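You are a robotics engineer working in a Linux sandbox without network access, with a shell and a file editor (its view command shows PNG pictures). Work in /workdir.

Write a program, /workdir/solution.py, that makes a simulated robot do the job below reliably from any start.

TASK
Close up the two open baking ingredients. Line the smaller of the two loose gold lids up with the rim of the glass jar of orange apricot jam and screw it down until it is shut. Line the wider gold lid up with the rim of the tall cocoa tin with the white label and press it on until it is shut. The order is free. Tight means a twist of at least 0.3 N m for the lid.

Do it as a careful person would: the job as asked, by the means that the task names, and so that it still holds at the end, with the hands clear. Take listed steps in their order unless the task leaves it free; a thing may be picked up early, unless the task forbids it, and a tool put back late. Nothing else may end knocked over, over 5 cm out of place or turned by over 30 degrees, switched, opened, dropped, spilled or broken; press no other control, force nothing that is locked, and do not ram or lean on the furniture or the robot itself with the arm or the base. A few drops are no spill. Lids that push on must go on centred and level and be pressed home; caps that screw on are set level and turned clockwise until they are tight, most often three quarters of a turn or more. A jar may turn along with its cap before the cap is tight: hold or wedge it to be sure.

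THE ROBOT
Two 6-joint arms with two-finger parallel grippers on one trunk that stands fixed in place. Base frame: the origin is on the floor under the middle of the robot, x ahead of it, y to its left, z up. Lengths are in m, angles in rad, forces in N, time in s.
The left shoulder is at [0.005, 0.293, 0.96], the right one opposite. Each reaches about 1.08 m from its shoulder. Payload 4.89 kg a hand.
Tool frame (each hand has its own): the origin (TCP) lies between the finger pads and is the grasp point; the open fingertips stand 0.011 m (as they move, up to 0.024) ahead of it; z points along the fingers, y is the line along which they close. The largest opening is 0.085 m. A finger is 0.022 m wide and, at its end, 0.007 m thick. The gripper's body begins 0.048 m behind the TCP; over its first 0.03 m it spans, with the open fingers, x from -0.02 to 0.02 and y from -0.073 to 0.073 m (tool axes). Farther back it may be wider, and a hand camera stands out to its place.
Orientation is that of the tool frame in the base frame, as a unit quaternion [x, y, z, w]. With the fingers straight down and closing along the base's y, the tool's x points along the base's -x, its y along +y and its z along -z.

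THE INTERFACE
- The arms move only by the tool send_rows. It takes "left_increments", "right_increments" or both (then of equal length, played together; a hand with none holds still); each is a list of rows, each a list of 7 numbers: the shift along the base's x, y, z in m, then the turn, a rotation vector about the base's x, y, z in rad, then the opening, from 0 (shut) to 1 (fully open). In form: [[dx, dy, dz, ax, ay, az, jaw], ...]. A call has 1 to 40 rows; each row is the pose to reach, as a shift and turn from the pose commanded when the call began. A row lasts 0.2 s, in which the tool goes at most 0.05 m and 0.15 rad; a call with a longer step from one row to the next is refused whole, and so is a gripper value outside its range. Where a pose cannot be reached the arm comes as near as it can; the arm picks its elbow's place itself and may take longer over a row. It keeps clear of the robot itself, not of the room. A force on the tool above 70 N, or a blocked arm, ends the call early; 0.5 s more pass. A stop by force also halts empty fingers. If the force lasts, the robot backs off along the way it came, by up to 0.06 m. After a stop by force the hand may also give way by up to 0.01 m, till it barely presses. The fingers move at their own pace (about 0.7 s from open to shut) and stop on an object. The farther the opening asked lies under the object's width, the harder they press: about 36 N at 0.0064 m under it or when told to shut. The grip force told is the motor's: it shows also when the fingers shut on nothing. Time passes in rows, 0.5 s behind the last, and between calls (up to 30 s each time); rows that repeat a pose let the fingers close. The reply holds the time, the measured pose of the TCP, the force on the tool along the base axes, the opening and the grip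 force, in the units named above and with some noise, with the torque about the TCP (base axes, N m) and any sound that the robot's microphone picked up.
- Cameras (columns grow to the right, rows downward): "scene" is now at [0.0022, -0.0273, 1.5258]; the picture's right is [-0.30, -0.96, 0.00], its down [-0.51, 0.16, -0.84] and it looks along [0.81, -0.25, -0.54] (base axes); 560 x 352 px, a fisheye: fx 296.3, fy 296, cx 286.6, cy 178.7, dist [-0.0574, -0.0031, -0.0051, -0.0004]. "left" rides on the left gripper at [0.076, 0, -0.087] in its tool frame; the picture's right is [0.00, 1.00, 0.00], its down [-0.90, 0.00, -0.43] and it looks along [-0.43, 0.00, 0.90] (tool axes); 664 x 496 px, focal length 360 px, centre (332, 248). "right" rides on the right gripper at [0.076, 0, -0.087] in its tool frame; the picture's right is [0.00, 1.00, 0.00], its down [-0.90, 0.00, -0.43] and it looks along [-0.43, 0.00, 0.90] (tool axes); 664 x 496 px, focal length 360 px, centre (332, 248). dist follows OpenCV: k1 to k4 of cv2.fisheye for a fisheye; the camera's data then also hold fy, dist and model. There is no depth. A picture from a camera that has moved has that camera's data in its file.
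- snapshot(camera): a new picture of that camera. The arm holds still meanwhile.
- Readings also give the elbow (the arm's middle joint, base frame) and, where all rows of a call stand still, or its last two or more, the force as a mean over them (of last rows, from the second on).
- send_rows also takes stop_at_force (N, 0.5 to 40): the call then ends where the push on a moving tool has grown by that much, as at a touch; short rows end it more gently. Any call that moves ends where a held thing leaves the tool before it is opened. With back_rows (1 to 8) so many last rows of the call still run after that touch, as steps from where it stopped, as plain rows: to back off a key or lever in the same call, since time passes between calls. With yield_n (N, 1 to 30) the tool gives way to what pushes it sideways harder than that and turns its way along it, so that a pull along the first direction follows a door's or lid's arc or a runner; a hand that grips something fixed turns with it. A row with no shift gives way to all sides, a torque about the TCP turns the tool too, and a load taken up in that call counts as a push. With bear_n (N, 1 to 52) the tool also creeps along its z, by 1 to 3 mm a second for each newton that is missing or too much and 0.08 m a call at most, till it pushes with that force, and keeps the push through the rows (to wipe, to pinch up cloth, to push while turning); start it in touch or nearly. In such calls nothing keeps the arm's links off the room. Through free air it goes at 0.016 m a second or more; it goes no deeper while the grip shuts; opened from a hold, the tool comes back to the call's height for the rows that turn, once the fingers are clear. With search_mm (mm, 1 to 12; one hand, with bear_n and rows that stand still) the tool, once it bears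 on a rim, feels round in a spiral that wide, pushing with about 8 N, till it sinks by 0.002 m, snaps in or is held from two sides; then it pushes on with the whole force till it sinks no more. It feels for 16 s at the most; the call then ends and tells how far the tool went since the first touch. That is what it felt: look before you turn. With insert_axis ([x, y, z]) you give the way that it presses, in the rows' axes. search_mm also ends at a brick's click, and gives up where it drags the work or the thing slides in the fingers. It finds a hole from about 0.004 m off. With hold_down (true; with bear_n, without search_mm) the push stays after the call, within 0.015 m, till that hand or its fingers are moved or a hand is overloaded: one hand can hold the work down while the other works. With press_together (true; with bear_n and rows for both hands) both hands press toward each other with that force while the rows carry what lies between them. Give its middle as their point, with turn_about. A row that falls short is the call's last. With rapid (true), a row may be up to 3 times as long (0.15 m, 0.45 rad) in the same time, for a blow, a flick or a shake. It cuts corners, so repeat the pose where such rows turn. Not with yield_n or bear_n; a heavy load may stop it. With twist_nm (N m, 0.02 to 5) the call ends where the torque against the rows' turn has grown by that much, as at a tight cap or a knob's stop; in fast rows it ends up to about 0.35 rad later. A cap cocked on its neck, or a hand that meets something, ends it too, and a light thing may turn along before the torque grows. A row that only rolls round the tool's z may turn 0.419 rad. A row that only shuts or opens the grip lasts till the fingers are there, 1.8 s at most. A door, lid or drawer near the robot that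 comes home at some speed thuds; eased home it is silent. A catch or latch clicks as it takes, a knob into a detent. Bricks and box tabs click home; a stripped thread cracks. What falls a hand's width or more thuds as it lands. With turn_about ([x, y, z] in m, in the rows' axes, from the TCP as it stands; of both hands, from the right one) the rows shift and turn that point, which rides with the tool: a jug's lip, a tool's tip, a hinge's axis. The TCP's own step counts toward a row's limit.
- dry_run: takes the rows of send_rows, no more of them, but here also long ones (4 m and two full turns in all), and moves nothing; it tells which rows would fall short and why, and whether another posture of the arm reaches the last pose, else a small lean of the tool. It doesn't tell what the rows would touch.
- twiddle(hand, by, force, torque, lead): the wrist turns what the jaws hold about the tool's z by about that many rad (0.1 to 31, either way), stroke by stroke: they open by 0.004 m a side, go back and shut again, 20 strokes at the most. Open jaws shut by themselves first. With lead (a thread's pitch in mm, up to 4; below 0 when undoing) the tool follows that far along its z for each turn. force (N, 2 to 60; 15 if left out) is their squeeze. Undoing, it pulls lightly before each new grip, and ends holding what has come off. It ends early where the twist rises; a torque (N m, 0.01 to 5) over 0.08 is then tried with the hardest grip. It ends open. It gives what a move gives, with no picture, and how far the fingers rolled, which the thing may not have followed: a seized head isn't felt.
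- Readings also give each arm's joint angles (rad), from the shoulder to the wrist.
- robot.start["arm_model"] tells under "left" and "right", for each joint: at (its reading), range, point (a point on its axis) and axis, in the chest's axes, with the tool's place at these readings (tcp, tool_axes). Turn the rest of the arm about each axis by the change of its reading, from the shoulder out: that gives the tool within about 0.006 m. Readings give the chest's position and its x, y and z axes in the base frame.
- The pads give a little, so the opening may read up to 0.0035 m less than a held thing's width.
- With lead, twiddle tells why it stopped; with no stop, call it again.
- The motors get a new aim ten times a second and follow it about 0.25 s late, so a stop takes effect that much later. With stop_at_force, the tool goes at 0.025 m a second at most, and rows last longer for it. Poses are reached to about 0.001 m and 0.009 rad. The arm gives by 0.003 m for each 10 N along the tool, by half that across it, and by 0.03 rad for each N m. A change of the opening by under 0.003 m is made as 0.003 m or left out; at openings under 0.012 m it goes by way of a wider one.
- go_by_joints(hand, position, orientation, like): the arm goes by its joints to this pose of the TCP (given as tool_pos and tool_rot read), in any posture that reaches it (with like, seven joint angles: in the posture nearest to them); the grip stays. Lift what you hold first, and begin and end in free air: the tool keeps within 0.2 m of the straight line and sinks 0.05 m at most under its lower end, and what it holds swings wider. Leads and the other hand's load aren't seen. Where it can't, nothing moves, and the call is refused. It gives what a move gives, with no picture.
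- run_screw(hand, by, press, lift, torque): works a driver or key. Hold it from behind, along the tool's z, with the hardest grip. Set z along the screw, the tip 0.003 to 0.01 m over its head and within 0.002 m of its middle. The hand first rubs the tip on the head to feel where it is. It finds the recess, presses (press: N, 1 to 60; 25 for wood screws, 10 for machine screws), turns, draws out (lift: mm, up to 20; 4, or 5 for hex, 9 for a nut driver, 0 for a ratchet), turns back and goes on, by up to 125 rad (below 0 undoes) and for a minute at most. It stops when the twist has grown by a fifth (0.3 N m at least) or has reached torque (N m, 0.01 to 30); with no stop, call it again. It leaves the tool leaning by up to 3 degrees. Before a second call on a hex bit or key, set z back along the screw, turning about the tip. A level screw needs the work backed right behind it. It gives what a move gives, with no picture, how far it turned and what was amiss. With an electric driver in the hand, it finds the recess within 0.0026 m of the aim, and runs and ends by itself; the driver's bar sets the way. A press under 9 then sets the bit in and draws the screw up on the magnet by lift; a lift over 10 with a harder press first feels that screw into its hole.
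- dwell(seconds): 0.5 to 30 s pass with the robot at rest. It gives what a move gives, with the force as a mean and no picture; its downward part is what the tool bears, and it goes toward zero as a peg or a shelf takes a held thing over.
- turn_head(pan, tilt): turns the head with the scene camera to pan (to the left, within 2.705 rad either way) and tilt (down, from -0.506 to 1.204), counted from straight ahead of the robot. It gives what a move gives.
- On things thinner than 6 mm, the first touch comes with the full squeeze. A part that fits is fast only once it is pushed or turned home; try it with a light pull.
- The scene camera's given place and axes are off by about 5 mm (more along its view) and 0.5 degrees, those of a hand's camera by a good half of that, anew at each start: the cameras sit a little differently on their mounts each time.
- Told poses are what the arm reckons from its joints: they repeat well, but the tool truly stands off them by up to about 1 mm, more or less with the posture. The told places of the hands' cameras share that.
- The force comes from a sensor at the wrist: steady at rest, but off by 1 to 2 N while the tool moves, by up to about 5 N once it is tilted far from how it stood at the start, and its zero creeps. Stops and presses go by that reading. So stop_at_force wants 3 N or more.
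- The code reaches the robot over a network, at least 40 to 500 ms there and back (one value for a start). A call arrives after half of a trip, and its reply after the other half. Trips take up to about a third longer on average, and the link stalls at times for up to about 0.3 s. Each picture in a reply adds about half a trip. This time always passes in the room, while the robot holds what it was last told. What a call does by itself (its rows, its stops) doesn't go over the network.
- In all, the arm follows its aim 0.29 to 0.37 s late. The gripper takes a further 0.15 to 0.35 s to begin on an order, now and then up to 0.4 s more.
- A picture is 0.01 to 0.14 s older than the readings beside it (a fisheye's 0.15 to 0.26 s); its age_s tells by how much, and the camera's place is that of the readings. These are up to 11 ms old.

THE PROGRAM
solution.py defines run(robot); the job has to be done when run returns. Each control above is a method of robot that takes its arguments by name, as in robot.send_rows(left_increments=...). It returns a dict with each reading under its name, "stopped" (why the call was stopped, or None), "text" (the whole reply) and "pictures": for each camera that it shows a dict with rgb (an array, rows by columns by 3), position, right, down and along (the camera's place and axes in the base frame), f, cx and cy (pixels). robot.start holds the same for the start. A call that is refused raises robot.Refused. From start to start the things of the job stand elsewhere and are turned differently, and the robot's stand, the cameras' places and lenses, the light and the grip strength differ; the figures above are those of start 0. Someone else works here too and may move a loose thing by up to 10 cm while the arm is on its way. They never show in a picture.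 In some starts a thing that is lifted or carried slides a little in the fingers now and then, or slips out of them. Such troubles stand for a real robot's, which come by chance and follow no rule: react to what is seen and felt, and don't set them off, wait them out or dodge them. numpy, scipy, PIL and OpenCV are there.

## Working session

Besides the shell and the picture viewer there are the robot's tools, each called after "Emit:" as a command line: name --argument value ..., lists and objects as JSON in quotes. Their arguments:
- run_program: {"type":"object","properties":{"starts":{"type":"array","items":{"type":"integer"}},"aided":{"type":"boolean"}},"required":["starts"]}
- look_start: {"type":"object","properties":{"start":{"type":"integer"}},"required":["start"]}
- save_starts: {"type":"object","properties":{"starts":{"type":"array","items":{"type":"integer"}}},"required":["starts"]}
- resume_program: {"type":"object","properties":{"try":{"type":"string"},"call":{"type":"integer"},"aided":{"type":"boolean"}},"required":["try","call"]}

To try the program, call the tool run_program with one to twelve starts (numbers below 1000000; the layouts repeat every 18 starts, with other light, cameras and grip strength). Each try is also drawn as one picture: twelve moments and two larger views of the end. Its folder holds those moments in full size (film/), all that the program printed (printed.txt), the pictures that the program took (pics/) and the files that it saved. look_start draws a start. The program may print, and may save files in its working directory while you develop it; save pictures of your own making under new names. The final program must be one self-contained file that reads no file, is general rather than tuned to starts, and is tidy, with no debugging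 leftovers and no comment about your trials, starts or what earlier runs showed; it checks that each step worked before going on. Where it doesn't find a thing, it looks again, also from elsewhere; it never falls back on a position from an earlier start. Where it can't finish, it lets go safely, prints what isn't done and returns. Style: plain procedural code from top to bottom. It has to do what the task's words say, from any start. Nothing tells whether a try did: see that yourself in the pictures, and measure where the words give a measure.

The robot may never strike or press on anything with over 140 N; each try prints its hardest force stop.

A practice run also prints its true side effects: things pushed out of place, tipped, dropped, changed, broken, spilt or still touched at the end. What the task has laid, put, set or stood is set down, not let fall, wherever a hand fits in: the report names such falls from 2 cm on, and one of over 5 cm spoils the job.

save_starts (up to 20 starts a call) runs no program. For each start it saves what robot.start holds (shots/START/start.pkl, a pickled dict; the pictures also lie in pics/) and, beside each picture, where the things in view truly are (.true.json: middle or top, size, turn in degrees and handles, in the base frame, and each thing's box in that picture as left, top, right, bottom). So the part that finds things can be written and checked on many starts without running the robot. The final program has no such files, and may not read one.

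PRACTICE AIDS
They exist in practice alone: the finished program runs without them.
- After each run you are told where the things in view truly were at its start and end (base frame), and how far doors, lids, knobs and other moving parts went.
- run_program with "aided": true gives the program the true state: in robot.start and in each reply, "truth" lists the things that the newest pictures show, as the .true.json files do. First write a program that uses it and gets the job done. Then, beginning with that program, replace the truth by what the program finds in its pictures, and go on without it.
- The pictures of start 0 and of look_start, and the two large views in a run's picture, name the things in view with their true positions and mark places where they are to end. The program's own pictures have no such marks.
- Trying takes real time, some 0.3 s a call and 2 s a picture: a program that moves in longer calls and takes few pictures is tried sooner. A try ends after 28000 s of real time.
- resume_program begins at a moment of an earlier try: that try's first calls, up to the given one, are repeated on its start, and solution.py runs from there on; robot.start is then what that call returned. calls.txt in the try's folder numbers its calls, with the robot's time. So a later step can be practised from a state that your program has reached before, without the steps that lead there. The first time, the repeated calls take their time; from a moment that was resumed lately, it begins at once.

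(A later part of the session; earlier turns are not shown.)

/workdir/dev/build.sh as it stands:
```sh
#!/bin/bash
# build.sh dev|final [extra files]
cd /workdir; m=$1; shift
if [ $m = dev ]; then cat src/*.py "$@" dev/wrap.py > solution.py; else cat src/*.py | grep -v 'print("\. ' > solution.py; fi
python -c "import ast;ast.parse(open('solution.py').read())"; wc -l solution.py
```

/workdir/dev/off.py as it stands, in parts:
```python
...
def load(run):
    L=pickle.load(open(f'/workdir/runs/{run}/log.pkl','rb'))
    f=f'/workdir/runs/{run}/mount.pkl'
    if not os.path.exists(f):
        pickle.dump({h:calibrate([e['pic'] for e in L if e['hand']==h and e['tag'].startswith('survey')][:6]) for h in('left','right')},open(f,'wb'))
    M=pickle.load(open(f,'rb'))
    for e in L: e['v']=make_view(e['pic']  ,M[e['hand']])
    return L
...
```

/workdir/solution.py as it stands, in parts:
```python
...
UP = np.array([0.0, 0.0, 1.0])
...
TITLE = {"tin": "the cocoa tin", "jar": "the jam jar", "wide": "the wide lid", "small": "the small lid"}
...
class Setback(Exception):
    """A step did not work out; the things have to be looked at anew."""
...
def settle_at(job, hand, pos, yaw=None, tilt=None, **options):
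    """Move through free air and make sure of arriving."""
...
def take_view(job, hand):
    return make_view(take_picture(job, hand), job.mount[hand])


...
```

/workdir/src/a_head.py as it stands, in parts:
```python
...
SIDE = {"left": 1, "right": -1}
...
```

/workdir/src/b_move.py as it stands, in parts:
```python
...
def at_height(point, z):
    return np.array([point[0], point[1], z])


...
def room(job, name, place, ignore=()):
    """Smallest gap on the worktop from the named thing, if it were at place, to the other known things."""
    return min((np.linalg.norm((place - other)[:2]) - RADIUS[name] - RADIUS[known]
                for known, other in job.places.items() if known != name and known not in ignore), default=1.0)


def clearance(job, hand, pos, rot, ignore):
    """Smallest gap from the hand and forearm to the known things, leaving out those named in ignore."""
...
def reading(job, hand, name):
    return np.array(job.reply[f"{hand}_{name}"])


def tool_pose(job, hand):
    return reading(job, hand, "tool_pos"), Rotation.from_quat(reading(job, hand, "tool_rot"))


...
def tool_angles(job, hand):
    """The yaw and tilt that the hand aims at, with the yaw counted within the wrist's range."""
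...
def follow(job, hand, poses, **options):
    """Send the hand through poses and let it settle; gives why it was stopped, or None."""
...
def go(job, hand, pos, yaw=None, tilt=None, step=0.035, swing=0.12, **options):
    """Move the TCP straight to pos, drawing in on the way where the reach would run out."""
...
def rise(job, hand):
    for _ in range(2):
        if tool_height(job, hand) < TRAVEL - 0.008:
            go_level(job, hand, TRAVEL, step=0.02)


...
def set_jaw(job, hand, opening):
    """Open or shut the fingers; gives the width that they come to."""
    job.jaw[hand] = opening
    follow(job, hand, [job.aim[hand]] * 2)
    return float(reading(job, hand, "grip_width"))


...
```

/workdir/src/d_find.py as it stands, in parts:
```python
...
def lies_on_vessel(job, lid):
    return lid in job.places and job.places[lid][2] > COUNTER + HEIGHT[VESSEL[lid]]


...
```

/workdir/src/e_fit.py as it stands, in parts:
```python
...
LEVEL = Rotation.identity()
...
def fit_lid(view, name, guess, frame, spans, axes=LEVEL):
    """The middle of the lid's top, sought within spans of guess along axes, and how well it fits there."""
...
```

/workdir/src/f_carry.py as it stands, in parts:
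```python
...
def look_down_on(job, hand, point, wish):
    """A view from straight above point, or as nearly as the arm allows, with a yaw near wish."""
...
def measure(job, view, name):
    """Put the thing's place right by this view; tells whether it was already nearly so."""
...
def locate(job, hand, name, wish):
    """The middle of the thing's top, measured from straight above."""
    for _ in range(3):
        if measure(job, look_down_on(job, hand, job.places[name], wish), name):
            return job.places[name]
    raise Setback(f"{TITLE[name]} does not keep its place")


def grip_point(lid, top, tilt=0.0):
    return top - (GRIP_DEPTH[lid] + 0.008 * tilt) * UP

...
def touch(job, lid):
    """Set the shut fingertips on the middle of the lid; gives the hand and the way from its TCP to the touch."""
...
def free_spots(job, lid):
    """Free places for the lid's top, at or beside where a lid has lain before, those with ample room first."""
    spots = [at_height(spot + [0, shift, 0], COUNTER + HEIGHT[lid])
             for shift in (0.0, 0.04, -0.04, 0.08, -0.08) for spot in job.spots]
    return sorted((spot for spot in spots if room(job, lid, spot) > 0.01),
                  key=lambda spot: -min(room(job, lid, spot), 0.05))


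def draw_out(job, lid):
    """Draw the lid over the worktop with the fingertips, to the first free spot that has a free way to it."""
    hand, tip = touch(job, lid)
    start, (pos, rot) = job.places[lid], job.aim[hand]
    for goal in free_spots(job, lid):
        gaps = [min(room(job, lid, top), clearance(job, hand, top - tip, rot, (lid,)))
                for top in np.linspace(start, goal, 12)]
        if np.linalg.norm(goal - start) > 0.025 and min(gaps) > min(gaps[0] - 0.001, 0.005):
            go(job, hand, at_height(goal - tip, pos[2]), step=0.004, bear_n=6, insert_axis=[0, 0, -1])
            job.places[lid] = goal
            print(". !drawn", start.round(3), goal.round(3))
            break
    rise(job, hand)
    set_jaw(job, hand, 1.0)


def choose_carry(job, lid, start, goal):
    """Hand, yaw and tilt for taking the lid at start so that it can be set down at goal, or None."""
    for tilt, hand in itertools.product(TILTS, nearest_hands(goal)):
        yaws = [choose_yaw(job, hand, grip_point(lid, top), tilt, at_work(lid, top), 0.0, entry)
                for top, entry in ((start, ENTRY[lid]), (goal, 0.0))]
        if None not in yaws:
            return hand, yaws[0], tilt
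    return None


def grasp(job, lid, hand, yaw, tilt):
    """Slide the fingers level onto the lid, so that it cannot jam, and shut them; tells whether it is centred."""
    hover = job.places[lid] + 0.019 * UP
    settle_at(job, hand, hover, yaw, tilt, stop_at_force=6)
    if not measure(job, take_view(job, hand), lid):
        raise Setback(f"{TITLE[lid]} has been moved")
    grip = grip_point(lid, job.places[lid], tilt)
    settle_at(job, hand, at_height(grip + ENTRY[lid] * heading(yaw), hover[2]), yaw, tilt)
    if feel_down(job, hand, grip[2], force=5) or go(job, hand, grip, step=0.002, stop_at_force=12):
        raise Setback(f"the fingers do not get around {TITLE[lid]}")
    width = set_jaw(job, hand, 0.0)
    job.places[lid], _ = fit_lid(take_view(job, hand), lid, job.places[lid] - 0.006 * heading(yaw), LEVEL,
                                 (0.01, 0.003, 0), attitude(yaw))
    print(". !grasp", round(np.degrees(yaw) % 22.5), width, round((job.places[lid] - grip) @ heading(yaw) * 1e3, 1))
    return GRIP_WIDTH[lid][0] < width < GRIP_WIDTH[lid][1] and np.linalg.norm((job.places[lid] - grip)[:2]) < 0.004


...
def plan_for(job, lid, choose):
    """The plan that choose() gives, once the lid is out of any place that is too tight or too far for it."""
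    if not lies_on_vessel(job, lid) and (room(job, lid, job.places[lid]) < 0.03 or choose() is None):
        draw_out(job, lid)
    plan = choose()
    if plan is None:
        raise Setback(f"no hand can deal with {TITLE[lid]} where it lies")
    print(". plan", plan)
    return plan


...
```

```bash
cd /workdir; grep -n "draw_out\|!drawn\|find wide\|lid wide\|setback" runs/036_start31/log.txt | cut -c1-230 | head -30; echo; grep -n "find wide\|lid wide\|setback\|grasp" runs/036_start67/log.txt | cut -c1-200 | head -30; ls runs/036_start67 runs/036_start67/pics | head -60
```

```text
27:. find wide 0.018 [0.727 0.132] 0.73
34:. lid wide [ 3.2 -1.1  0. ] 1.57 [0.7  0.97 0.52 0.  ]
37:. lid wide [0.1 0.1 0. ] 1.59 [0.68 0.98 0.54 0.  ]
48:. lid wide [0. 0. 0.] 1.6 [0.69 0.98 0.55 0.  ]
49:#41 t110.5 go<settle_at<travel<touch<draw_out<plan_ l  p[0.7301, 0.1307, 1.0795] F[-0.7, 0.0, 0.2] M[-0.03, -0.09, 0.0] w0.0/16.2 
50:#42 t116.7 go<settle_at<touch<draw_out<plan_for<fet l stop_at_force=6 p[0.7299, 0.1311, 0.958] F[-0.2, -0.5, 0.6] M[0.05, -0.03, 0.0] w0.0/16.0 
51:#43 t120.2 go<go_level<feel_down<touch<draw_out<pla l stop_at_force=4 p[0.73, 0.131, 0.9416] F[-0.1, -0.2, 2.0] M[0.02, -0.01, 0.02] w0.0/11.9 ['stopped in row 12 (left hand): the force on the tool changed by as much as was ask
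52:#44 t123.7 go<draw_out<plan_for<fetch<put_on<close_ l bear_n=6 p[0.7271, 0.0929, 0.9414] F[-0.7, 3.2, 6.2] M[0.0, 0.02, 0.0] w0.0/12.0 
53:. !drawn [0.73  0.131 0.918] [0.727 0.092 0.918]
54:#45 t126.5 go<go_level<rise<draw_out<plan_for<fetch l  p[0.7267, 0.0918, 1.0775] F[0.0, -0.3, -0.3] M[0.03, -0.01, -0.02] w0.0/16.2 
55:#46 t129.2 set_jaw<draw_out<plan_for<fetch<put_on<c l  p[0.7268, 0.0918, 1.0774] F[0.1, -0.1, -0.2] M[0.01, 0.01, -0.02] w0.0852/0.0 
59:. lid wide [ 8.2 12.2  0. ] 0.76 [0.13 0.61 0.23 0.  ]
60:setback: the wide lid is no longer where it was
91:. find wide 0.018 [0.728 0.112] 0.79
98:. lid wide [ 2.4 -1.2  0. ] 1.59 [0.68 0.98 0.55 0.  ]
111:. lid wide [0.3 0.  0. ] 1.58 [0.69 0.97 0.54 0.  ]
115:. lid wide [ 0.6 -0.7  0. ] 1.95 [0.94 0.96 0.6  0.22]
121:. lid wide [5.1 0.6 0. ] 1.97 [0.94 0.97 0.61 0.22]
128:. lid wide [0.2 0.  0. ] 1.93 [0.95 0.95 0.59 0.21]
134:. lid wide [-5.7  1.1  0. ] 1.93 [0.91 0.95 0.61 0.21]
142:. lid wide [-0.2  0.   0. ] 1.87 [0.88 0.93 0.62 0.19]
143:. lid wide [-0.1  0.  -0.1] 1.87 [0.88 0.93 0.62 0.19]
150:. lid wide [0.1 0.  0. ] 1.91 [0.88 0.91 0.68 0.2 ]
151:. lid wide [ 0.3  0.  -0.2] 1.92 [0.89 0.91 0.69 0.21]
160:. lid wide [-0.8  0.   0. ] 1.59 [0.89 0.92 0.52 0.  ]
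195:. find wide 0.018 [ 0.664 -0.336] 0.44
196:. find wide 0.13 [0.73  0.234] 0.77
197:. find wide 0.137 [0.73  0.233] 0.68
198:. find wide 0.144 [0.728 0.227] 0.51

27:. find wide 0.018 [0.727 0.129] 0.77
34:. lid wide [2.6 0.  0. ] 1.71 [0.86 0.99 0.56 0.  ]
45:. lid wide [-0.2  0.   0. ] 1.71 [0.86 0.99 0.56 0.  ]
56:. lid wide [ 7.4 12.3  0. ] 0.81 [0.16 0.63 0.25 0.  ]
57:setback: the wide lid is no longer where it was
88:. find wide 0.018 [0.728 0.108] 0.83
95:. lid wide [ 2.1 -0.2  0. ] 1.72 [0.86 0.99 0.57 0.  ]
108:. lid wide [-0.1 -0.4  0. ] 1.68 [0.85 0.99 0.54 0.  ]
110:#91 t218.5 go<settle_at<grasp<pick_up<fetch<put_on< l stop_at_force=6 p[0.7306, 0.1074, 0.9371] F[0.0, 0.0, 0.3] M[0.0, -0.01, 0.03] w0.0851/0.2 
111:#92 pic29 grasp<pick_up<fetch<put_on<clo
112:. lid wide [0.3 0.5 0. ] 1.96 [0.96 0.95 0.63 0.22]
113:#93 t220.1 go<settle_at<grasp<pick_up<fetch<put_on< l  p[0.7132, 0.0903, 0.9371] F[0.0, 0.2, -0.2] M[-0.02, 0.01, 0.01] w0.0851/0.0 
114:#94 t223.5 go<go_level<feel_down<grasp<pick_up<fetc l stop_at_force=5 p[0.7133, 0.0903, 0.9143] F[0.1, 0.1, 0.3] M[0.0, 0.02, 0.02] w0.0851/0.2 
115:#95 t227.1 go<grasp<pick_up<fetch<put_on<close_tin< l stop_at_force=12 p[0.7308, 0.1086, 0.9139] F[-0.5, -0.3, -0.4] M[0.02, -0.09, 0.0] w0.0851/0.4 
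116:#96 t228.9 set_jaw<grasp<pick_up<fetch<put_on<close l  p[0.7309, 0.1083, 0.9144] F[-1.0, 0.4, 2.0] M[0.02, -0.01, -0.01] w0.0851/36.5 
117:#97 pic30 grasp<pick_up<fetch<put_on<clo
118:. lid wide [ 4.6 -0.2  0. ] 2.03 [0.95 0.97 0.66 0.23]
119:. !grasp 0 0.0851 -10.6
123:#101 t236.5 go<settle_at<grasp<pick_up<fetch<put_on< l stop_at_force=6 p[0.7381, 0.1153, 0.9368] F[-0.4, -0.5, 0.0] M[0.08, -0.04, 0.05] w0.0851/0.0 
124:#102 pic31 grasp<pick_up<fetch<put_on<clo
125:. lid wide [0.1 0.1 0. ] 1.97 [0.98 0.96 0.62 0.2 ]
126:#103 t237.9 go<settle_at<grasp<pick_up<fetch<put_on< l  p[0.7249, 0.0948, 0.9367] F[-0.4, -0.3, 0.3] M[0.06, -0.07, 0.0] w0.0851/0.0 
127:#104 t241.3 go<go_level<feel_down<grasp<pick_up<fetc l stop_at_force=5 p[0.7247, 0.0947, 0.914] F[-0.5, -0.1, 0.1] M[0.02, -0.07, 0.02] w0.0851/0.1 
128:#105 t244.9 go<grasp<pick_up<fetch<put_on<close_tin< l stop_at_force=12 p[0.7384, 0.1153, 0.914] F[-0.4, -0.5, 0.1] M[0.05, -0.07, -0.02] w0.0851/0.0 
129:#106 t246.8 set_jaw<grasp<pick_up<fetch<put_on<close l  p[0.7384, 0.1153, 0.9142] F[-0.6, -0.4, 0.1] M[0.05, -0.1, -0.01] w0.0841/42.3 
130:#107 pic32 grasp<pick_up<fetch<put_on<clo
131:. lid wide [-5.9  0.3  0. ] 1.98 [0.93 0.95 0.63 0.23]
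132:. !grasp 12 0.0841 -0.1
139:. lid wide [0.1 0.  0. ] 1.9 [0.9  0.91 0.68 0.18]
140:. lid wide [-0.3  0.1  0.4] 1.95 [0.9  0.95 0.67 0.2 ]
runs/036_start67:
calls.txt
film
film.png
log.pkl
log.txt
pics
printed.txt
solution.py

runs/036_start67/pics:
000_left.json
000_left.png
000_right.json
000_right.png
000_scene.json
000_scene.png
004_left.json
004_left.png
006_left.json
006_left.png
009_left.json
009_left.png
011_left.json
011_left.png
014_left.json
014_left.png
016_left.json
016_left.png
020_right.json
020_right.png
023_right.json
023_right.png
025_right.json
025_right.png
028_right.json
028_right.png
030_right.json
030_right.png
033_right.json
033_right.png
038_left.json
038_left.png
050_left.json
050_left.png
061_left.json
061_left.png
070_left.json
070_left.png
072_left.json
072_left.png
075_left.json
075_left.png
077_left.json
077_left.png
079_left.json
079_left.png
082_left.json
082_left.png
086_right.json
```

```bash
cd /workdir; cat dev/wrap.py; cat dev/x_flip.py; cat dev/x_slide.py; sed -n 45,62p runs/036_start67/calls.txt | cut -c1-200
```

```text
# ======== development wrapper (not part of the final program) ========
_run = run
TRUTH = {}
def run(robot):
    import sys, pickle, io, contextlib, traceback
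    log = []
    out = sys.stdout
    def note(r):
        for t in r.get('truth', []) or []:
            n = t['name']
            if n == 'lid': n = 'wide' if max(t['size']) > 0.075 else 'small'
            n = {'cocoa tin': 'tin', 'apricot jam jar': 'jar'}.get(n, n)
            if n in TRUTH and n in TITLE and 'centre' in t and np.linalg.norm(np.subtract(t['centre'], TRUTH[n]['centre'])) > 0.008 and n not in VESSEL:
                print('TRUTH moved', n, TRUTH[n]['centre'], t['centre'])
            TRUTH[n] = t
    class Proxy:
        Refused = robot.Refused
        start = robot.start
        n = 0
        last = robot.start
        def __getattr__(self, name):
            def call(**kw):
                f = sys._getframe(1); chain = []
                while f and f.f_code.co_name != 'run': chain.append(f.f_code.co_name); f = f.f_back
                tag = '<'.join(c for c in chain if c not in ('follow', 'take_picture', 'take_view') and not c.startswith('<'))
                r = getattr(robot, name)(**kw); Proxy.n += 1; note(r)
                if name == 'snapshot':
                    h = kw['camera']
                    log.append(dict(tag=tag, n=Proxy.n, hand=h, pic=r['pictures'][h], truth=dict(TRUTH), seen=[t['name'] for t in r.get('truth', [])],
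                                    tcp=Proxy.last.get(h + '_tool_pos'), rot=Proxy.last.get(h + '_tool_rot'), width=Proxy.last.get(h + '_grip_width')))
                    print(f'#{Proxy.n} pic{len(log) - 1} {tag[:30]}', *[(n, *TRUTH[n]['centre'], TRUTH[n].get('tilt')) for n in (('wide', 'tin') if 'close_tin' in tag else ('small', 'jar')) if n in TRUTH])
                elif name != 'dry_run':
                    Proxy.last = r
                    h = kw.get('hand') or ('left' if 'left_increments' in kw else 'right')
                    more = [l.split('; the comm')[0][:150] for l in r['text'].split('\n') if not l.startswith(('left_', 'right_', 'chest', 'head', 'time_s', 'left joints', 'right joints'))]
                    opts = ','.join(f'{k}={v}' for k, v in kw.items() if not k.endswith('increments') and k != 'insert_axis')
                    print(f"#{Proxy.n} t{r['time_s']} {tag[:40]} {h[0]} {opts} p{r[h + '_tool_pos']} F{r[h + '_wrist_force']} M{r[h + '_moment']} w{r[h + '_grip_width']}/{r[h + '_finger_force']} {more or ''}")
                return r
            return call
    note(robot.start)
    buf = io.StringIO()
    with contextlib.redirect_stdout(buf):
        try: _run(Proxy())
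        except Exception: traceback.print_exc(file=buf)
    open('log.txt', 'w').write(buf.getvalue())
    pickle.dump(log, open('log.pkl', 'wb'))
    print('; '.join(l.replace('. !', '') for l in buf.getvalue().split('\n') if l and (l[0] not in '#.' or l.startswith('. !') or 'leant' in l))[:3000])


_fetch = fetch
FLIPPED = set()
def fetch(job, lid, seat):
    if lid not in FLIPPED:
        FLIPPED.add(lid)
        turn_over(job, lid)
    _fetch(job, lid, seat)


_hold_yaws = hold_yaws
FIRST = []
def hold_yaws(job, jar):
    FIRST.append(jar)
    return [] if np.linalg.norm((jar - FIRST[0])[:2]) < 0.06 else _hold_yaws(job, jar)
45 109.9 s send_rows
46 110.0 s snapshot
47 111.6 s send_rows
48 113.0 s send_rows
49 114.4 s send_rows
50 115.8 s send_rows
51 121.4 s send_rows
52 123.8 s send_rows
53 123.9 s snapshot
54 127.6 s send_rows
55 127.8 s snapshot
56 131.4 s send_rows
57 131.6 s snapshot
58 133.8 s send_rows
59 134.0 s snapshot
60 137.7 s send_rows
61 137.8 s snapshot
62 141.4 s send_rows
```

```bash
cd /workdir; cat > dev/x_drag.py <<'EOF'


def run(robot):
    job = SimpleNamespace(robot=robot, reply=robot.start, jaw=dict.fromkeys(SIDE, 1.0), held=dict.fromkeys(SIDE),
                          grip={}, mount={'left': np.zeros(6)}, places={'wide': np.array([0.7295, 0.129, 0.918]), 'tin': np.array([0.733, 0.233, 1.026]), 'small': np.array([0.718, -0.04, 0.914])}, spots=[], seated=set(), holding=None, turned=0.0,
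                          jar_home=None)
    job.aim = {hand: tool_pose(job, hand) for hand in SIDE}
    lid = 'wide'
    for shift, force, step, pre in (((0, -0.04, 0), 6, 0.002, 3), ((-0.04, 0, 0), 12, 0.004, 3), ((0.04, 0, 0), 3, 0.004, 3), ((-0.04, 0, 0), 6, 0.004, 3), ((0, 0.03, 0), 20, 0.004, 3), ((0, -0.04, 0), 3, 0.008, 3)):
        hand, tip = touch(job, lid)
        start, (pos, rot) = job.places[lid], job.aim[hand]
        yaw = tool_angles(job, hand)[0]
        goal = start + shift
        if pre:
            follow(job, hand, [job.aim[hand]] * pre, bear_n=force, insert_axis=[0, 0, -1])
        go(job, hand, job.aim[hand][0] + shift, step=step, bear_n=force, insert_axis=[0, 0, -1])
        F = reading(job, hand, 'wrist_force')
        rise(job, hand)
        set_jaw(job, hand, 1.0)
        view = look_down_on(job, hand, goal, yaw)
        job.places[lid], q = fit_lid(view, lid, (start + goal) / 2, LEVEL, np.abs(goal - start) / 2 + [0.008, 0.008, 0])
        print('drag', shift, force, step, round(yaw, 2), F, ((job.places[lid] - start) * 1e3).round(1), round(q, 2))
EOF
dev/build.sh dev dev/x_drag.py
```

```text
1192 solution.py
```

Emit:
resume_program --try "036_start67" --call 37

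```text
start 67: the program ran to its end; ended at 230 s after 67 calls; force stops 0; side effects: none; picture: runs/037_start67/film.png
truly, at the start (base frame, m): apricot jam jar middle [0.663, -0.336, 0.951], turned 153.0 degrees; cocoa tin middle [0.733, 0.233, 0.963], turned -80.0 degrees; lid middle [0.73, 0.13, 0.909], turned -90.0 degrees; lid middle [0.72, -0.04, 0.907], turned -90.0 degrees
truly, at the end (base frame, m): apricot jam jar middle [0.663, -0.336, 0.951], turned 153.0 degrees; cocoa tin middle [0.733, 0.233, 0.963], turned -80.0 degrees; lid middle [0.698, 0.108, 0.909], turned -89.0 degrees; lid middle [0.72, -0.04, 0.907], turned -90.0 degrees; pastry brush middle [0.962, 0.105, 0.906], turned 4.0 degrees; side plate middle [0.958, 0.279, 0.916], turned -70.0 degrees; side plate middle [0.958, 0.28, 0.91], turned -90.0 degrees; small bowl middle [0.972, -0.033, 0.925], turned -90.0 degrees; top drawer middle [0.832, 0.4, 0.779], slid to 0.0 (shut 0.0, open 0.475)
truly, parts that move: top drawer slides from 0 (shut) to 475 (open) mm: 0 at the start, 0 to 0 on the way, 0 at the end; second drawer slides from 0 (shut) to 475 (open) mm: 0 at the start, 0 to 0 on the way, 0 at the end
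drag (0, -0.04, 0) 6 0.002 2.27 [-1.   3.1  6.5] [  2.7 -30.1   0. ] 1.7; drag (-0.04, 0, 0) 12 0.004 2.23 [ 6.2 -0.1 12.4] [-29.5   0.6   0. ] 1.7; drag (0.04, 0, 0) 3 0.004 2.12 [-1.2  0.2  2.2] [16.8 -0.6  0. ] 1.69; drag (-0.04, 0, 0) 6 0.004 2.13 [2.8 1.  5.9] [-25.7  -0.3   0. ] 1.72; drag (0, 0.03, 0) 20 0.004 2.12 [ -1.3 -10.2  20.1] [ 1.9 22.1  0. ] 1.68; drag (0, -0.04, 0) 3 0.008 1.95 [-0.3  2.   2.7] [  1.6 -13.7   0. ] 1.7
```

```bash
cd /workdir; python - <<'EOF'
import re
s=open('src/f_carry.py').read()
a=s.index('def draw_out'); b=s.index('def choose_carry')
s=s[:a]+'''def draw_out(job, lid):
    """Draw the lid a short way over the worktop with the fingertips, toward a free spot; tells whether it came."""
    hand, tip = touch(job, lid)
    start, (pos, rot), way = job.places[lid], job.aim[hand], np.zeros(3)
    for goal in free_spots(job, lid):
        gaps = [min(room(job, lid, top), clearance(job, hand, top - tip, rot, (lid,)))
                for top in np.linspace(start, goal, 12)]
        if np.linalg.norm(goal - start) > 0.025 and min(gaps) > min(gaps[0] - 0.001, 0.005):
            way = at_height(goal - start, 0) * min(1.0, 0.06 / np.linalg.norm(goal - start))
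            go(job, hand, pos + way, step=0.002, bear_n=8, insert_axis=[0, 0, -1])
            break
    rise(job, hand)
    set_jaw(job, hand, 1.0)
    view = look_down_on(job, hand, start + way, tool_angles(job, hand)[0])
    job.places[lid], _ = fit_lid(view, lid, start + way / 2, LEVEL, np.abs(way) / 2 + [0.008, 0.008, 0])
    print(". !drawn", start.round(3), way.round(3), job.places[lid].round(3))
    return np.linalg.norm(job.places[lid] - start) > 0.01


'''+s[b:]
old='''    if not lies_on_vessel(job, lid) and (room(job, lid, job.places[lid]) < 0.03 or choose() is None):
        draw_out(job, lid)
'''
new='''    for _ in range(4):
        handy = room(job, lid, job.places[lid]) > 0.03 and choose() is not None
        if handy or lies_on_vessel(job, lid) or not draw_out(job, lid):
            break
'''
assert old in s
s=s.replace(old,new)
open('src/f_carry.py','w').write(s)
EOF
ls shots | head -50 | tr '\n' ' '; ls shots/0 shots/0/pics; python - <<'EOF'
import json,glob,numpy as np
R={"tin": 0.042, "jar": 0.036, "wide": 0.043, "small": 0.031}
for k in range(18):
    P={}
    for f in glob.glob(f'/workdir/shots/{k}/**/*.true.json',recursive=True):
        d=json.load(open(f))
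        d=d if isinstance(d,list) else d.get('things',d)
        for t in d:
            n=t['name']
            if n=='lid': n='wide' if max(t['size'])>0.075 else 'small'
            n={'cocoa tin':'tin','apricot jam jar':'jar'}.get(n,n)
            if n in R: P[n]=np.array(t['centre'][:2])
    print(k,{l:round(min(np.linalg.norm(P[l]-P[o])-R[l]-R[o] for o in P if o!=l),3) for l in ('wide','small') if l in P})
EOF
```

```text
0 1 10 11 12 13 14 15 16 17 2 3 4 5 6 7 8 9 shots/0:
pics
start.pkl

shots/0/pics:
000_left.json
000_left.png
000_left.true.json
000_right.json
000_right.png
000_right.true.json
000_scene.json
000_scene.png
000_scene.true.json
0 {'wide': np.float64(0.064), 'small': np.float64(0.052)}
1 {'wide': np.float64(0.096), 'small': np.float64(0.057)}
2 {'wide': np.float64(0.064), 'small': np.float64(0.052)}
3 {'wide': np.float64(0.064), 'small': np.float64(0.052)}
4 {'small': np.float64(0.052)}
5 {'wide': np.float64(0.064), 'small': np.float64(0.052)}
6 {'wide': np.float64(0.064), 'small': np.float64(0.052)}
7 {'small': np.float64(0.052)}
8 {'wide': np.float64(0.064), 'small': np.float64(0.052)}
9 {'wide': np.float64(0.064), 'small': np.float64(0.052)}
10 {}
11 {'wide': np.float64(0.064), 'small': np.float64(0.052)}
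12 {'small': np.float64(0.031)}
13 {}
14 {'wide': np.float64(0.064), 'small': np.float64(0.05)}
15 {'wide': np.float64(0.096), 'small': np.float64(0.074)}
16 {}
17 {'wide': np.float64(0.064), 'small': np.float64(0.052)}
```

```bash
cd /workdir; dev/build.sh dev
```

```text
1175 solution.py
```

Emit:
run_program --starts '[67,49,13]'

```text
start 67: the program ran to its end; ended at 448 s after 192 calls; force stops 0; side effects: none; picture: runs/038_start67/film.png
truly, at the start (base frame, m): apricot jam jar middle [0.663, -0.336, 0.951], turned 153.0 degrees; cocoa tin middle [0.733, 0.233, 0.963], turned -80.0 degrees; lid middle [0.73, 0.13, 0.909], turned -90.0 degrees; lid middle [0.72, -0.04, 0.907], turned -90.0 degrees
truly, at the end (base frame, m): apricot jam jar middle [0.664, -0.336, 0.951], turned 153.0 degrees; cocoa tin middle [0.733, 0.233, 0.963], turned -80.0 degrees; lid middle [0.664, -0.336, 1.0], turned -2.0 degrees; lid middle [0.733, 0.233, 1.02], turned -91.0 degrees
truly, parts that move: top drawer slides from 0 (shut) to 475 (open) mm: 0 at the start, 0 to 0 on the way, 0 at the end; second drawer slides from 0 (shut) to 475 (open) mm: 0 at the start, 0 to 0 on the way, 0 at the end; left middle cupboard door turns from 0 (shut) to 108 (open) degrees: 0 at the start, 0 to 0 on the way, 0 at the end; right middle cupboard door turns from 0 (shut) to 108 (open) degrees: 0 at the start, 0 to 0 on the way, 0 at the end
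pressed 0.918; drawn [0.729 0.129 0.918] [-0.002 -0.04   0.   ] [0.73  0.099 0.918]; grasp 22 0.0851 -10.4; grasp 11 0.0841 -0.1; grip [ 0.5  0.4 -3.9] 0.0; seated 0 -0.6 [-0.2 -0. ]; pressed 1.0285; the cocoa tin is shut: its lid's top is 2.5 mm above the rim; pressed 0.914; grasp 10 0.0608 -0.4; grip [0.3 0.5 5.8] 0.0; seated 0 -0.5 [-0.2 -0.6]; hold -25; the jam jar is shut: its lid turned 275 degrees and bore 0.51 N m

start 49: the program ran to its end; ended at 898 s after 401 calls; force stops 0; side effects: none; picture: runs/038_start49/film.png
truly, at the start (base frame, m): apricot jam jar middle [0.663, -0.336, 0.951], turned 153.0 degrees; cocoa tin middle [0.733, 0.233, 0.963], turned -80.0 degrees; lid middle [0.73, 0.13, 0.909], turned -90.0 degrees; lid middle [0.72, -0.04, 0.907], turned -90.0 degrees
truly, at the end (base frame, m): apricot jam jar middle [0.661, -0.337, 0.951], turned 152.0 degrees; cocoa tin middle [0.732, 0.233, 0.963], turned -80.0 degrees; lid middle [0.661, -0.337, 1.0], turned 18.0 degrees; lid middle [0.732, 0.233, 1.02], turned -84.0 degrees
truly, parts that move: top drawer slides from 0 (shut) to 475 (open) mm: 0 at the start, 0 to 0 on the way, 0 at the end; second drawer slides from 0 (shut) to 475 (open) mm: 0 at the start, 0 to 0 on the way, 0 at the end; left middle cupboard door turns from 0 (shut) to 108 (open) degrees: 0 at the start, 0 to 0 on the way, 0 at the end; right middle cupboard door turns from 0 (shut) to 108 (open) degrees: 0 at the start, 0 to 0 on the way, 0 at the end
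pressed 0.9176; drawn [0.73  0.132 0.918] [-0.003 -0.04   0.   ] [0.73  0.103 0.918]; grasp 22 0.0852 -10.9; setback: the wide lid has been moved; pressed 0.9175; grasp 0 0.0852 -10.9; setback: the wide lid has been moved; pressed 0.9178; grasp 1 0.0852 -11.4; grasp 12 0.084 0.3; grip [ 0.1  0.1 -3.5] 0.0; seated 1 -0.9 [-0.8  0.1]; pressed 1.0283; the cocoa tin is shut: its lid's top is 2.3 mm above the rim; pressed 0.914; grasp 10 0.0608 0.0; grip [-0.2  0.9  5.6] 0.0; setback: the small lid slipped out of the fingers; pressed 0.9142; grasp 12 0.0612 1.2; grip [-0.6  0.4  5.4] 0.0; slid [-3.6  0.2  5.5] 0.16; seated 4 -1.1 [-1.7 -0. ]; hold -25; the jam jar is shut: its lid turned 261 degrees and bore 0.53 N m

start 13: the program ran to its end; ended at 444 s after 192 calls; force stops 0; side effects: none; picture: runs/038_start13/film.png
truly, at the start (base frame, m): apricot jam jar middle [0.663, -0.336, 0.951], turned 153.0 degrees; cocoa tin middle [0.733, 0.233, 0.963], turned -80.0 degrees
truly, at the end (base frame, m): apricot jam jar middle [0.66, -0.338, 0.951], turned 153.0 degrees; cocoa tin middle [0.733, 0.233, 0.963], turned -80.0 degrees; lid middle [0.66, -0.338, 1.0], turned 7.0 degrees; lid middle [0.733, 0.233, 1.02], turned -92.0 degrees
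truly, parts that move: top drawer slides from 0 (shut) to 475 (open) mm: 0 at the start, 0 to 0 on the way, 0 at the end; second drawer slides from 0 (shut) to 475 (open) mm: 0 at the start, 0 to 0 on the way, 0 at the end; left middle cupboard door turns from 0 (shut) to 108 (open) degrees: 0 at the start, 0 to 0 on the way, 0 at the end; right middle cupboard door turns from 0 (shut) to 108 (open) degrees: 0 at the start, 0 to 0 on the way, 0 at the end
pressed 0.9179; drawn [0.73  0.13  0.918] [-0.002 -0.039  0.   ] [0.731 0.102 0.918]; grasp 22 0.0852 -11.2; grasp 11 0.084 -0.7; grip [ 0.5  1.1 -3.7] 0.0; seated 0 -0.8 [0.1 0.3]; pressed 1.0284; the cocoa tin is shut: its lid's top is 2.4 mm above the rim; pressed 0.9137; grasp 10 0.0607 -0.1; grip [ 0.3 -0.1  6. ] 0.0; seated 0 -0.5 [0.1 0.1]; hold -25; the jam jar is shut: its lid turned 262 degrees and bore 0.51 N m
```

```bash
cd /workdir; n=$(grep -n '!grasp' runs/038_start49/log.txt | head -1 | cut -d: -f1); sed -n "$((n-12)),$((n+10))p" runs/038_start49/log.txt | cut -c1-200; grep -n -B8 -A1 "has been moved" runs/038_start49/log.txt | tail -12 | cut -c1-200
```

```text
#49 pic15 look_down_on<locate<pick_up<fe
. lid wide [ 0.7 -0.5  0. ] 1.68 [0.86 0.98 0.54 0.  ]
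#50 t128.0 go<settle_at<travel<pick_up<fetch<put_on l  p[0.7308, 0.1026, 1.0799] F[-0.9, -0.6, 0.5] M[0.08, -0.14, 0.0] w0.0852/0.0 
#51 t134.7 go<settle_at<grasp<pick_up<fetch<put_on< l stop_at_force=6 p[0.7308, 0.1028, 0.9375] F[0.3, -0.4, 1.0] M[0.06, 0.05, 0.0] w0.0852/0.1 
#52 pic16 grasp<pick_up<fetch<put_on<clo
. lid wide [ 0.  -0.5  0. ] 1.87 [0.98 0.93 0.59 0.19]
#53 t136.3 go<settle_at<grasp<pick_up<fetch<put_on< l  p[0.7125, 0.0848, 0.937] F[0.0, 0.1, -0.1] M[-0.02, 0.01, 0.0] w0.0852/0.1 
#54 t139.8 go<go_level<feel_down<grasp<pick_up<fetc l stop_at_force=5 p[0.713, 0.0848, 0.9136] F[0.0, 0.1, 0.9] M[-0.01, -0.01, 0.01] w0.0852/0.0 
#55 t143.4 go<grasp<pick_up<fetch<put_on<close_tin< l stop_at_force=12 p[0.7304, 0.1025, 0.9139] F[-0.7, -0.7, -0.2] M[0.11, -0.08, -0.03] w0.0852/0.1 
#56 t145.2 set_jaw<grasp<pick_up<fetch<put_on<close l  p[0.7304, 0.1024, 0.9144] F[-0.5, -0.6, 1.2] M[0.14, -0.11, -0.04] w0.0852/29.1 
#57 pic17 grasp<pick_up<fetch<put_on<clo
. lid wide [ 4.9 -0.3  0. ] 1.78 [0.98 0.94 0.47 0.16]
. !grasp 22 0.0852 -10.9
#58 t147.0 set_jaw<pick_up<fetch<put_on<close_tin<a l  p[0.7304, 0.1024, 0.9143] F[-0.9, -1.0, -0.4] M[0.15, -0.12, -0.02] w0.0852/0.0 
#59 t149.1 go<pick_up<fetch<put_on<close_tin<attemp l  p[0.7215, 0.0936, 0.9138] F[0.5, -0.1, -0.7] M[0.03, 0.06, -0.01] w0.0852/0.0 
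#60 t151.1 go<go_level<pick_up<fetch<put_on<close_t l  p[0.7213, 0.0935, 0.9371] F[0.0, -0.5, -0.2] M[0.07, 0.01, 0.01] w0.0852/0.1 
#61 t153.1 go<settle_at<grasp<pick_up<fetch<put_on< l stop_at_force=6 p[0.7382, 0.1097, 0.9365] F[-0.5, -1.0, -0.6] M[0.14, -0.07, 0.01] w0.0852/0.1 
#62 pic18 grasp<pick_up<fetch<put_on<clo
. lid wide [-2.2 -2.7  0. ] 1.92 [0.99 0.93 0.64 0.19]
setback: the wide lid has been moved
#63 t155.1 set_jaw<get_clear<attempt<persist l  p[0.7382, 0.1096, 0.9367] F[-0.7, -0.8, -0.6] M[0.12, -0.1, 0.01] w0.0852/0.1 
#64 t156.5 set_jaw<get_clear<attempt<persist r  p[0.4199, -0.6201, 1.2001] F[-0.1, 0.3, 0.8] M[-0.03, -0.02, 0.0] w0.0852/0.1 
#65 t159.2 go<go_level<rise<get_clear<attempt<persi l  p[0.738, 0.1103, 1.0798] F[0.4, -0.4, -0.6] M[0.05, 0.05, -0.01] w0.0852/0.2 
79-#63 t155.1 set_jaw<get_clear<attempt<persist l  p[0.7382, 0.1096, 0.9367] F[-0.7, -0.8, -0.6] M[0.12, -0.1, 0.01] w0.0852/0.1 
--
139-. lid wide [ 4.9 -0.6  0. ] 1.79 [0.98 0.94 0.46 0.17]
140-. !grasp 0 0.0852 -10.9
141-#114 t276.1 set_jaw<pick_up<fetch<put_on<close_tin<a l  p[0.7359, 0.1078, 0.9133] F[-0.1, -0.6, 0.2] M[0.1, -0.01, 0.01] w0.0852/1.0 
142-#115 t278.2 go<pick_up<fetch<put_on<close_tin<attemp l  p[0.727, 0.0988, 0.9137] F[0.7, 0.0, 0.4] M[0.01, 0.1, 0.02] w0.0852/0.1 
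143-#116 t280.2 go<go_level<pick_up<fetch<put_on<close_t l  p[0.7267, 0.0988, 0.9372] F[-0.2, 0.0, -0.5] M[0.01, -0.04, -0.01] w0.0852/0.0 
144-#117 t282.2 go<settle_at<grasp<pick_up<fetch<put_on< l stop_at_force=6 p[0.743, 0.1161, 0.9368] F[-0.4, -0.2, -0.2] M[0.05, -0.07, -0.01] w0.0852/0.0 
145-#118 pic35 grasp<pick_up<fetch<put_on<clo
146-. lid wide [-3.3 -3.9  0. ] 1.82 [0.98 0.92 0.51 0.19]
147:setback: the wide lid has been moved
148-#119 t284.0 set_jaw<get_clear<attempt<persist l  p[0.743, 0.1161, 0.9368] F[-0.8, -0.2, -0.2] M[0.04, -0.12, 0.0] w0.0852/0.1 
```

```bash
cd /workdir; python - <<'EOF'
s=open('src/f_carry.py').read()
old='''    hover = job.places[lid] + 0.019 * UP
    settle_at(job, hand, hover, yaw, tilt, stop_at_force=6)
    if not measure(job, take_view(job, hand), lid):
        raise Setback(f"{TITLE[lid]} has been moved")
'''
new='''    for _ in range(3):
        hover = job.places[lid] + 0.019 * UP
        settle_at(job, hand, hover, yaw, tilt, stop_at_force=6)
        if measure(job, take_view(job, hand), lid):
            break
    else:
        raise Setback(f"{TITLE[lid]} does not keep its place")
'''
assert old in s
open('src/f_carry.py','w').write(s.replace(old,new))
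EOF
dev/build.sh final; awk 'length>120{print FILENAME": "FNR": "length}' solution.py; python -m pyflakes solution.py 2>&1 | head; python - <<'EOF'
import ast,re,builtins
src=open('/workdir/solution.py').read()
t=ast.parse(src)
names=[n.name for n in t.body if isinstance(n,(ast.FunctionDef,ast.ClassDef))]
for n in t.body:
    if isinstance(n,ast.Assign):
        for tt in n.targets:
            names+= [e.id for e in ast.walk(tt) if isinstance(e,ast.Name)]
for n in names:
    if len(re.findall(r'\b'+n+r'\b',src))<2: print('unused',n)
import symtable
st=symtable.symtable(src,'s','exec')
top={s.get_name() for s in st.get_symbols() if s.is_assigned() or s.is_imported() or s.is_namespace()}
def walk(s):
    for y in s.get_symbols():
        if y.is_global() and y.get_name() not in top and not hasattr(builtins,y.get_name()): print('undefined',s.get_name(),y.get_name())
        if s.get_type()=='function' and y.is_local() and not y.is_referenced() and y.get_name() not in('_','.0'):
            if not any(y.get_name() in [z.get_name() for z in c.get_symbols()] for c in s.get_children()): print('unused local',s.get_name(),y.get_name())
    for c in s.get_children(): walk(c)
walk(st)
EOF
grep -n 'print(' solution.py
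```

```text
1116 solution.py
python3.13: No module named pyflakes
unused local rows_for pos
unused local rows_for rot
unused local mismatch views
unused local calibrate reach
unused local find name
unused local climb score
unused local climb blur
unused local draw_out tip
unused local draw_out rot
unused local choose_carry job
unused local choose_move ends
874:    print(f"the cocoa tin is shut: its lid's top is {proud * 1000:.1f} mm above the rim")
1052:    print(f"the jam jar is shut: its lid turned {np.degrees(job.turned):.0f} degrees and bore {twist:.2f} N m")
1088:        print(f"setback: {setback}")
1110:        print("not done: the cocoa tin is not shut")
1112:        print("not done: the jam jar is not shut")
1114:        print("not done: the jam jar is not back in its place")
```

```bash
cd /workdir; cp solution.py dev/final_v3.py
```

```text
(no output)
```

Emit:
run_program --starts '[72,73,74,75,76,77,78,79,80]'

```text
start 72: the program ran to its end; ended at 385 s after 172 calls; force stops 0; side effects: none; picture: runs/039_start72/film.png
truly, at the start (base frame, m): apricot jam jar middle [0.775, -0.369, 0.951], turned 165.0 degrees; cocoa tin middle [0.78, 0.02, 0.963], turned -90.0 degrees; lid middle [0.67, -0.04, 0.907], turned -90.0 degrees; lid middle [0.68, 0.13, 0.909], turned -90.0 degrees
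truly, at the end (base frame, m): apricot jam jar middle [0.775, -0.368, 0.951], turned 165.0 degrees; cocoa tin middle [0.78, 0.02, 0.963], turned -90.0 degrees; lid middle [0.78, 0.02, 1.02], turned -90.0 degrees; lid middle [0.775, -0.368, 1.0], turned -30.0 degrees
truly, parts that move: top drawer slides from 0 (shut) to 475 (open) mm: 0 at the start, 0 to 0 on the way, 0 at the end; second drawer slides from 0 (shut) to 475 (open) mm: 0 at the start, 0 to 0 on the way, 0 at the end; left middle cupboard door turns from 0 (shut) to 108 (open) degrees: 0 at the start, 0 to 0 on the way, 0 at the end
the cocoa tin is shut: its lid's top is 2.5 mm above the rim
the jam jar is shut: its lid turned 274 degrees and bore 0.51 N m

start 73: the program ran to its end; ended at 391 s after 173 calls; force stops 0; side effects: none; picture: runs/039_start73/film.png
truly, at the start (base frame, m): apricot jam jar middle [0.598, -0.276, 0.951], turned -135.0 degrees; cocoa tin middle [0.563, -0.157, 0.963], turned 131.0 degrees; lid middle [0.63, 0.13, 0.909], turned -90.0 degrees; lid middle [0.62, -0.04, 0.907], turned -90.0 degrees
truly, at the end (base frame, m): apricot jam jar middle [0.596, -0.274, 0.951], turned -135.0 degrees; cocoa tin middle [0.563, -0.156, 0.963], turned 130.0 degrees; lid middle [0.596, -0.274, 1.0], turned -25.0 degrees; lid middle [0.563, -0.156, 1.02], turned -90.0 degrees; teaspoon middle [0.834, -0.049, 0.942], turned 23.0 degrees
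truly, parts that move: top drawer slides from 0 (shut) to 475 (open) mm: 0 at the start, 0 to 0 on the way, 0 at the end; second drawer slides from 0 (shut) to 475 (open) mm: 0 at the start, 0 to 0 on the way, 0 at the end; left middle cupboard door turns from 0 (shut) to 108 (open) degrees: 0 at the start, 0 to 0 on the way, 0 at the end; right middle cupboard door turns from 0 (shut) to 108 (open) degrees: 0 at the start, 0 to 0 on the way, 0 at the end
the cocoa tin is shut: its lid's top is 2.3 mm above the rim
the jam jar is shut: its lid turned 259 degrees and bore 0.53 N m

start 74: the program ran to its end; ended at 429 s after 174 calls; force stops 0; side effects: none; picture: runs/039_start74/film.png
truly, at the start (base frame, m): apricot jam jar middle [0.641, -0.208, 0.951], turned -17.0 degrees; cocoa tin middle [0.73, -0.03, 0.963], turned -90.0 degrees; lid middle [0.63, 0.08, 0.909], turned -90.0 degrees; lid middle [0.62, -0.09, 0.907], turned -90.0 degrees
truly, at the end (base frame, m): apricot jam jar middle [0.641, -0.21, 0.951], turned -18.0 degrees; cocoa tin middle [0.73, -0.03, 0.963], turned -90.0 degrees; lid middle [0.641, -0.21, 1.0], turned -11.0 degrees; lid middle [0.73, -0.03, 1.02], turned -96.0 degrees; teaspoon middle [0.834, -0.099, 0.942], turned 23.0 degrees
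truly, parts that move: top drawer slides from 0 (shut) to 475 (open) mm: 0 at the start, 0 to 0 on the way, 0 at the end; second drawer slides from 0 (shut) to 475 (open) mm: 0 at the start, 0 to 0 on the way, 0 at the end; left middle cupboard door turns from 0 (shut) to 108 (open) degrees: 0 at the start, 0 to 0 on the way, 0 at the end
the cocoa tin is shut: its lid's top is 3.1 mm above the rim
the jam jar is shut: its lid turned 261 degrees and bore 0.52 N m

start 75: the program ran to its end; ended at 418 s after 170 calls; force stops 0; side effects: none; picture: runs/039_start75/film.png
truly, at the start (base frame, m): apricot jam jar middle [0.776, -0.223, 0.951], turned -69.0 degrees; cocoa tin middle [0.78, 0.02, 0.963], turned -90.0 degrees
truly, at the end (base frame, m): apricot jam jar middle [0.777, -0.222, 0.951], turned -70.0 degrees; cocoa tin middle [0.78, 0.02, 0.963], turned -90.0 degrees; lid middle [0.78, 0.02, 1.02], turned -90.0 degrees; lid middle [0.777, -0.222, 1.0], turned -6.0 degrees
truly, parts that move: top drawer slides from 0 (shut) to 475 (open) mm: 0 at the start, 0 to 0 on the way, 0 at the end; second drawer slides from 0 (shut) to 475 (open) mm: 0 at the start, 0 to 0 on the way, 0 at the end; left middle cupboard door turns from 0 (shut) to 108 (open) degrees: 0 at the start, 0 to 0 on the way, 0 at the end
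the cocoa tin is shut: its lid's top is 2.6 mm above the rim
the jam jar is shut: its lid turned 261 degrees and bore 0.52 N m

start 76: the program ran to its end; ended at 381 s after 173 calls; force stops 0; side effects: none; picture: runs/039_start76/film.png
truly, at the start (base frame, m): apricot jam jar middle [0.824, -0.192, 0.951], turned -13.0 degrees; cocoa tin middle [0.83, 0.02, 0.963], turned -90.0 degrees
truly, at the end (base frame, m): apricot jam jar middle [0.825, -0.19, 0.951], turned -13.0 degrees; cocoa tin middle [0.83, 0.02, 0.963], turned -90.0 degrees; lid middle [0.83, 0.02, 1.02], turned -90.0 degrees; lid middle [0.825, -0.19, 1.0], turned -11.0 degrees
truly, parts that move: top drawer slides from 0 (shut) to 475 (open) mm: 0 at the start, 0 to 0 on the way, 0 at the end; second drawer slides from 0 (shut) to 475 (open) mm: 0 at the start, 0 to 0 on the way, 0 at the end; left middle cupboard door turns from 0 (shut) to 108 (open) degrees: 0 at the start, 0 to 0 on the way, 0 at the end
the cocoa tin is shut: its lid's top is 1.9 mm above the rim
the jam jar is shut: its lid turned 261 degrees and bore 0.51 N m

start 77: the program ran to its end; ended at 448 s after 188 calls; force stops 0; side effects: none; picture: runs/039_start77/film.png
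truly, at the start (base frame, m): apricot jam jar middle [0.77, -0.224, 0.951], turned 151.0 degrees; cocoa tin middle [0.78, -0.03, 0.963], turned -90.0 degrees; lid middle [0.68, 0.08, 0.909], turned -90.0 degrees; lid middle [0.67, -0.09, 0.907], turned -90.0 degrees
truly, at the end (base frame, m): apricot jam jar middle [0.769, -0.225, 0.951], turned 150.0 degrees; cocoa tin middle [0.78, -0.03, 0.963], turned -90.0 degrees; lid middle [0.769, -0.225, 1.0], turned -8.0 degrees; lid middle [0.78, -0.03, 1.02], turned -90.0 degrees
truly, parts that move: top drawer slides from 0 (shut) to 475 (open) mm: 0 at the start, 0 to 0 on the way, 0 at the end; second drawer slides from 0 (shut) to 475 (open) mm: 0 at the start, 0 to 0 on the way, 0 at the end; left middle cupboard door turns from 0 (shut) to 108 (open) degrees: 0 at the start, 0 to 0 on the way, 0 at the end
the cocoa tin is shut: its lid's top is 2.5 mm above the rim
the jam jar is shut: its lid turned 260 degrees and bore 0.50 N m

start 78: the program ran to its end; ended at 728 s after 317 calls; force stops 0; side effects: none; picture: runs/039_start78/film.png
truly, at the start (base frame, m): apricot jam jar middle [0.787, -0.227, 0.951], turned 155.0 degrees; cocoa tin middle [0.78, -0.03, 0.963], turned -90.0 degrees; lid middle [0.67, -0.09, 0.907], turned -90.0 degrees
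truly, at the end (base frame, m): apricot jam jar middle [0.785, -0.227, 0.951], turned 154.0 degrees; cocoa tin middle [0.78, -0.03, 0.963], turned -90.0 degrees; lid middle [0.785, -0.227, 1.0], turned -9.0 degrees; lid middle [0.78, -0.03, 1.02], turned -91.0 degrees
truly, parts that move: top drawer slides from 0 (shut) to 475 (open) mm: 0 at the start, 0 to 0 on the way, 0 at the end; second drawer slides from 0 (shut) to 475 (open) mm: 0 at the start, 0 to 0 on the way, 0 at the end; left middle cupboard door turns from 0 (shut) to 108 (open) degrees: 0 at the start, 0 to 0 on the way, 0 at the end
the cocoa tin is shut: its lid's top is 3.4 mm above the rim
setback: the small lid has slid too far in the fingers
setback: the small lid has slid too far in the fingers
the jam jar is shut: its lid turned 261 degrees and bore 0.51 N m

start 79: the program ran to its end; ended at 791 s after 335 calls; force stops 0; side effects: none; picture: runs/039_start79/film.png
truly, at the start (base frame, m): apricot jam jar middle [0.631, -0.337, 0.951], turned 178.0 degrees; cocoa tin middle [0.83, -0.03, 0.963], turned -90.0 degrees
truly, at the end (base frame, m): apricot jam jar middle [0.63, -0.335, 0.951], turned 179.0 degrees; cocoa tin middle [0.83, -0.03, 0.963], turned -90.0 degrees; lid middle [0.63, -0.335, 1.0], turned -29.0 degrees; lid middle [0.83, -0.03, 1.02], turned -83.0 degrees
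truly, parts that move: top drawer slides from 0 (shut) to 475 (open) mm: 0 at the start, 0 to 0 on the way, 0 at the end; second drawer slides from 0 (shut) to 475 (open) mm: 0 at the start, 0 to 0 on the way, 0 at the end; left middle cupboard door turns from 0 (shut) to 108 (open) degrees: 0 at the start, 0 to 0 on the way, 0 at the end
setback: the wide lid has slid too far in the fingers
setback: the wide lid has slid too far in the fingers
the cocoa tin is shut: its lid's top is 0.4 mm above the rim
the jam jar is shut: its lid turned 275 degrees and bore 0.52 N m

start 80: the program ran to its end; ended at 456 s after 171 calls; force stops 0; side effects: none; picture: runs/039_start80/film.png
truly, at the start (base frame, m): apricot jam jar middle [0.665, -0.203, 0.951], turned -22.0 degrees; cocoa tin middle [0.73, 0.02, 0.963], turned -90.0 degrees; lid middle [0.62, -0.04, 0.907], turned -90.0 degrees; lid middle [0.63, 0.13, 0.909], turned -90.0 degrees
truly, at the end (base frame, m): apricot jam jar middle [0.665, -0.203, 0.951], turned -22.0 degrees; cocoa tin middle [0.73, 0.02, 0.963], turned -90.0 degrees; lid middle [0.665, -0.203, 1.0], turned 6.0 degrees; lid middle [0.73, 0.02, 1.02], turned -91.0 degrees; teaspoon middle [0.834, -0.049, 0.942], turned 23.0 degrees
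truly, parts that move: top drawer slides from 0 (shut) to 475 (open) mm: 0 at the start, 0 to 0 on the way, 0 at the end; second drawer slides from 0 (shut) to 475 (open) mm: 0 at the start, 0 to 0 on the way, 0 at the end; left middle cupboard door turns from 0 (shut) to 108 (open) degrees: 0 at the start, 0 to 0 on the way, 0 at the end
the cocoa tin is shut: its lid's top is 2.3 mm above the rim
the jam jar is shut: its lid turned 270 degrees and bore 0.44 N m
```

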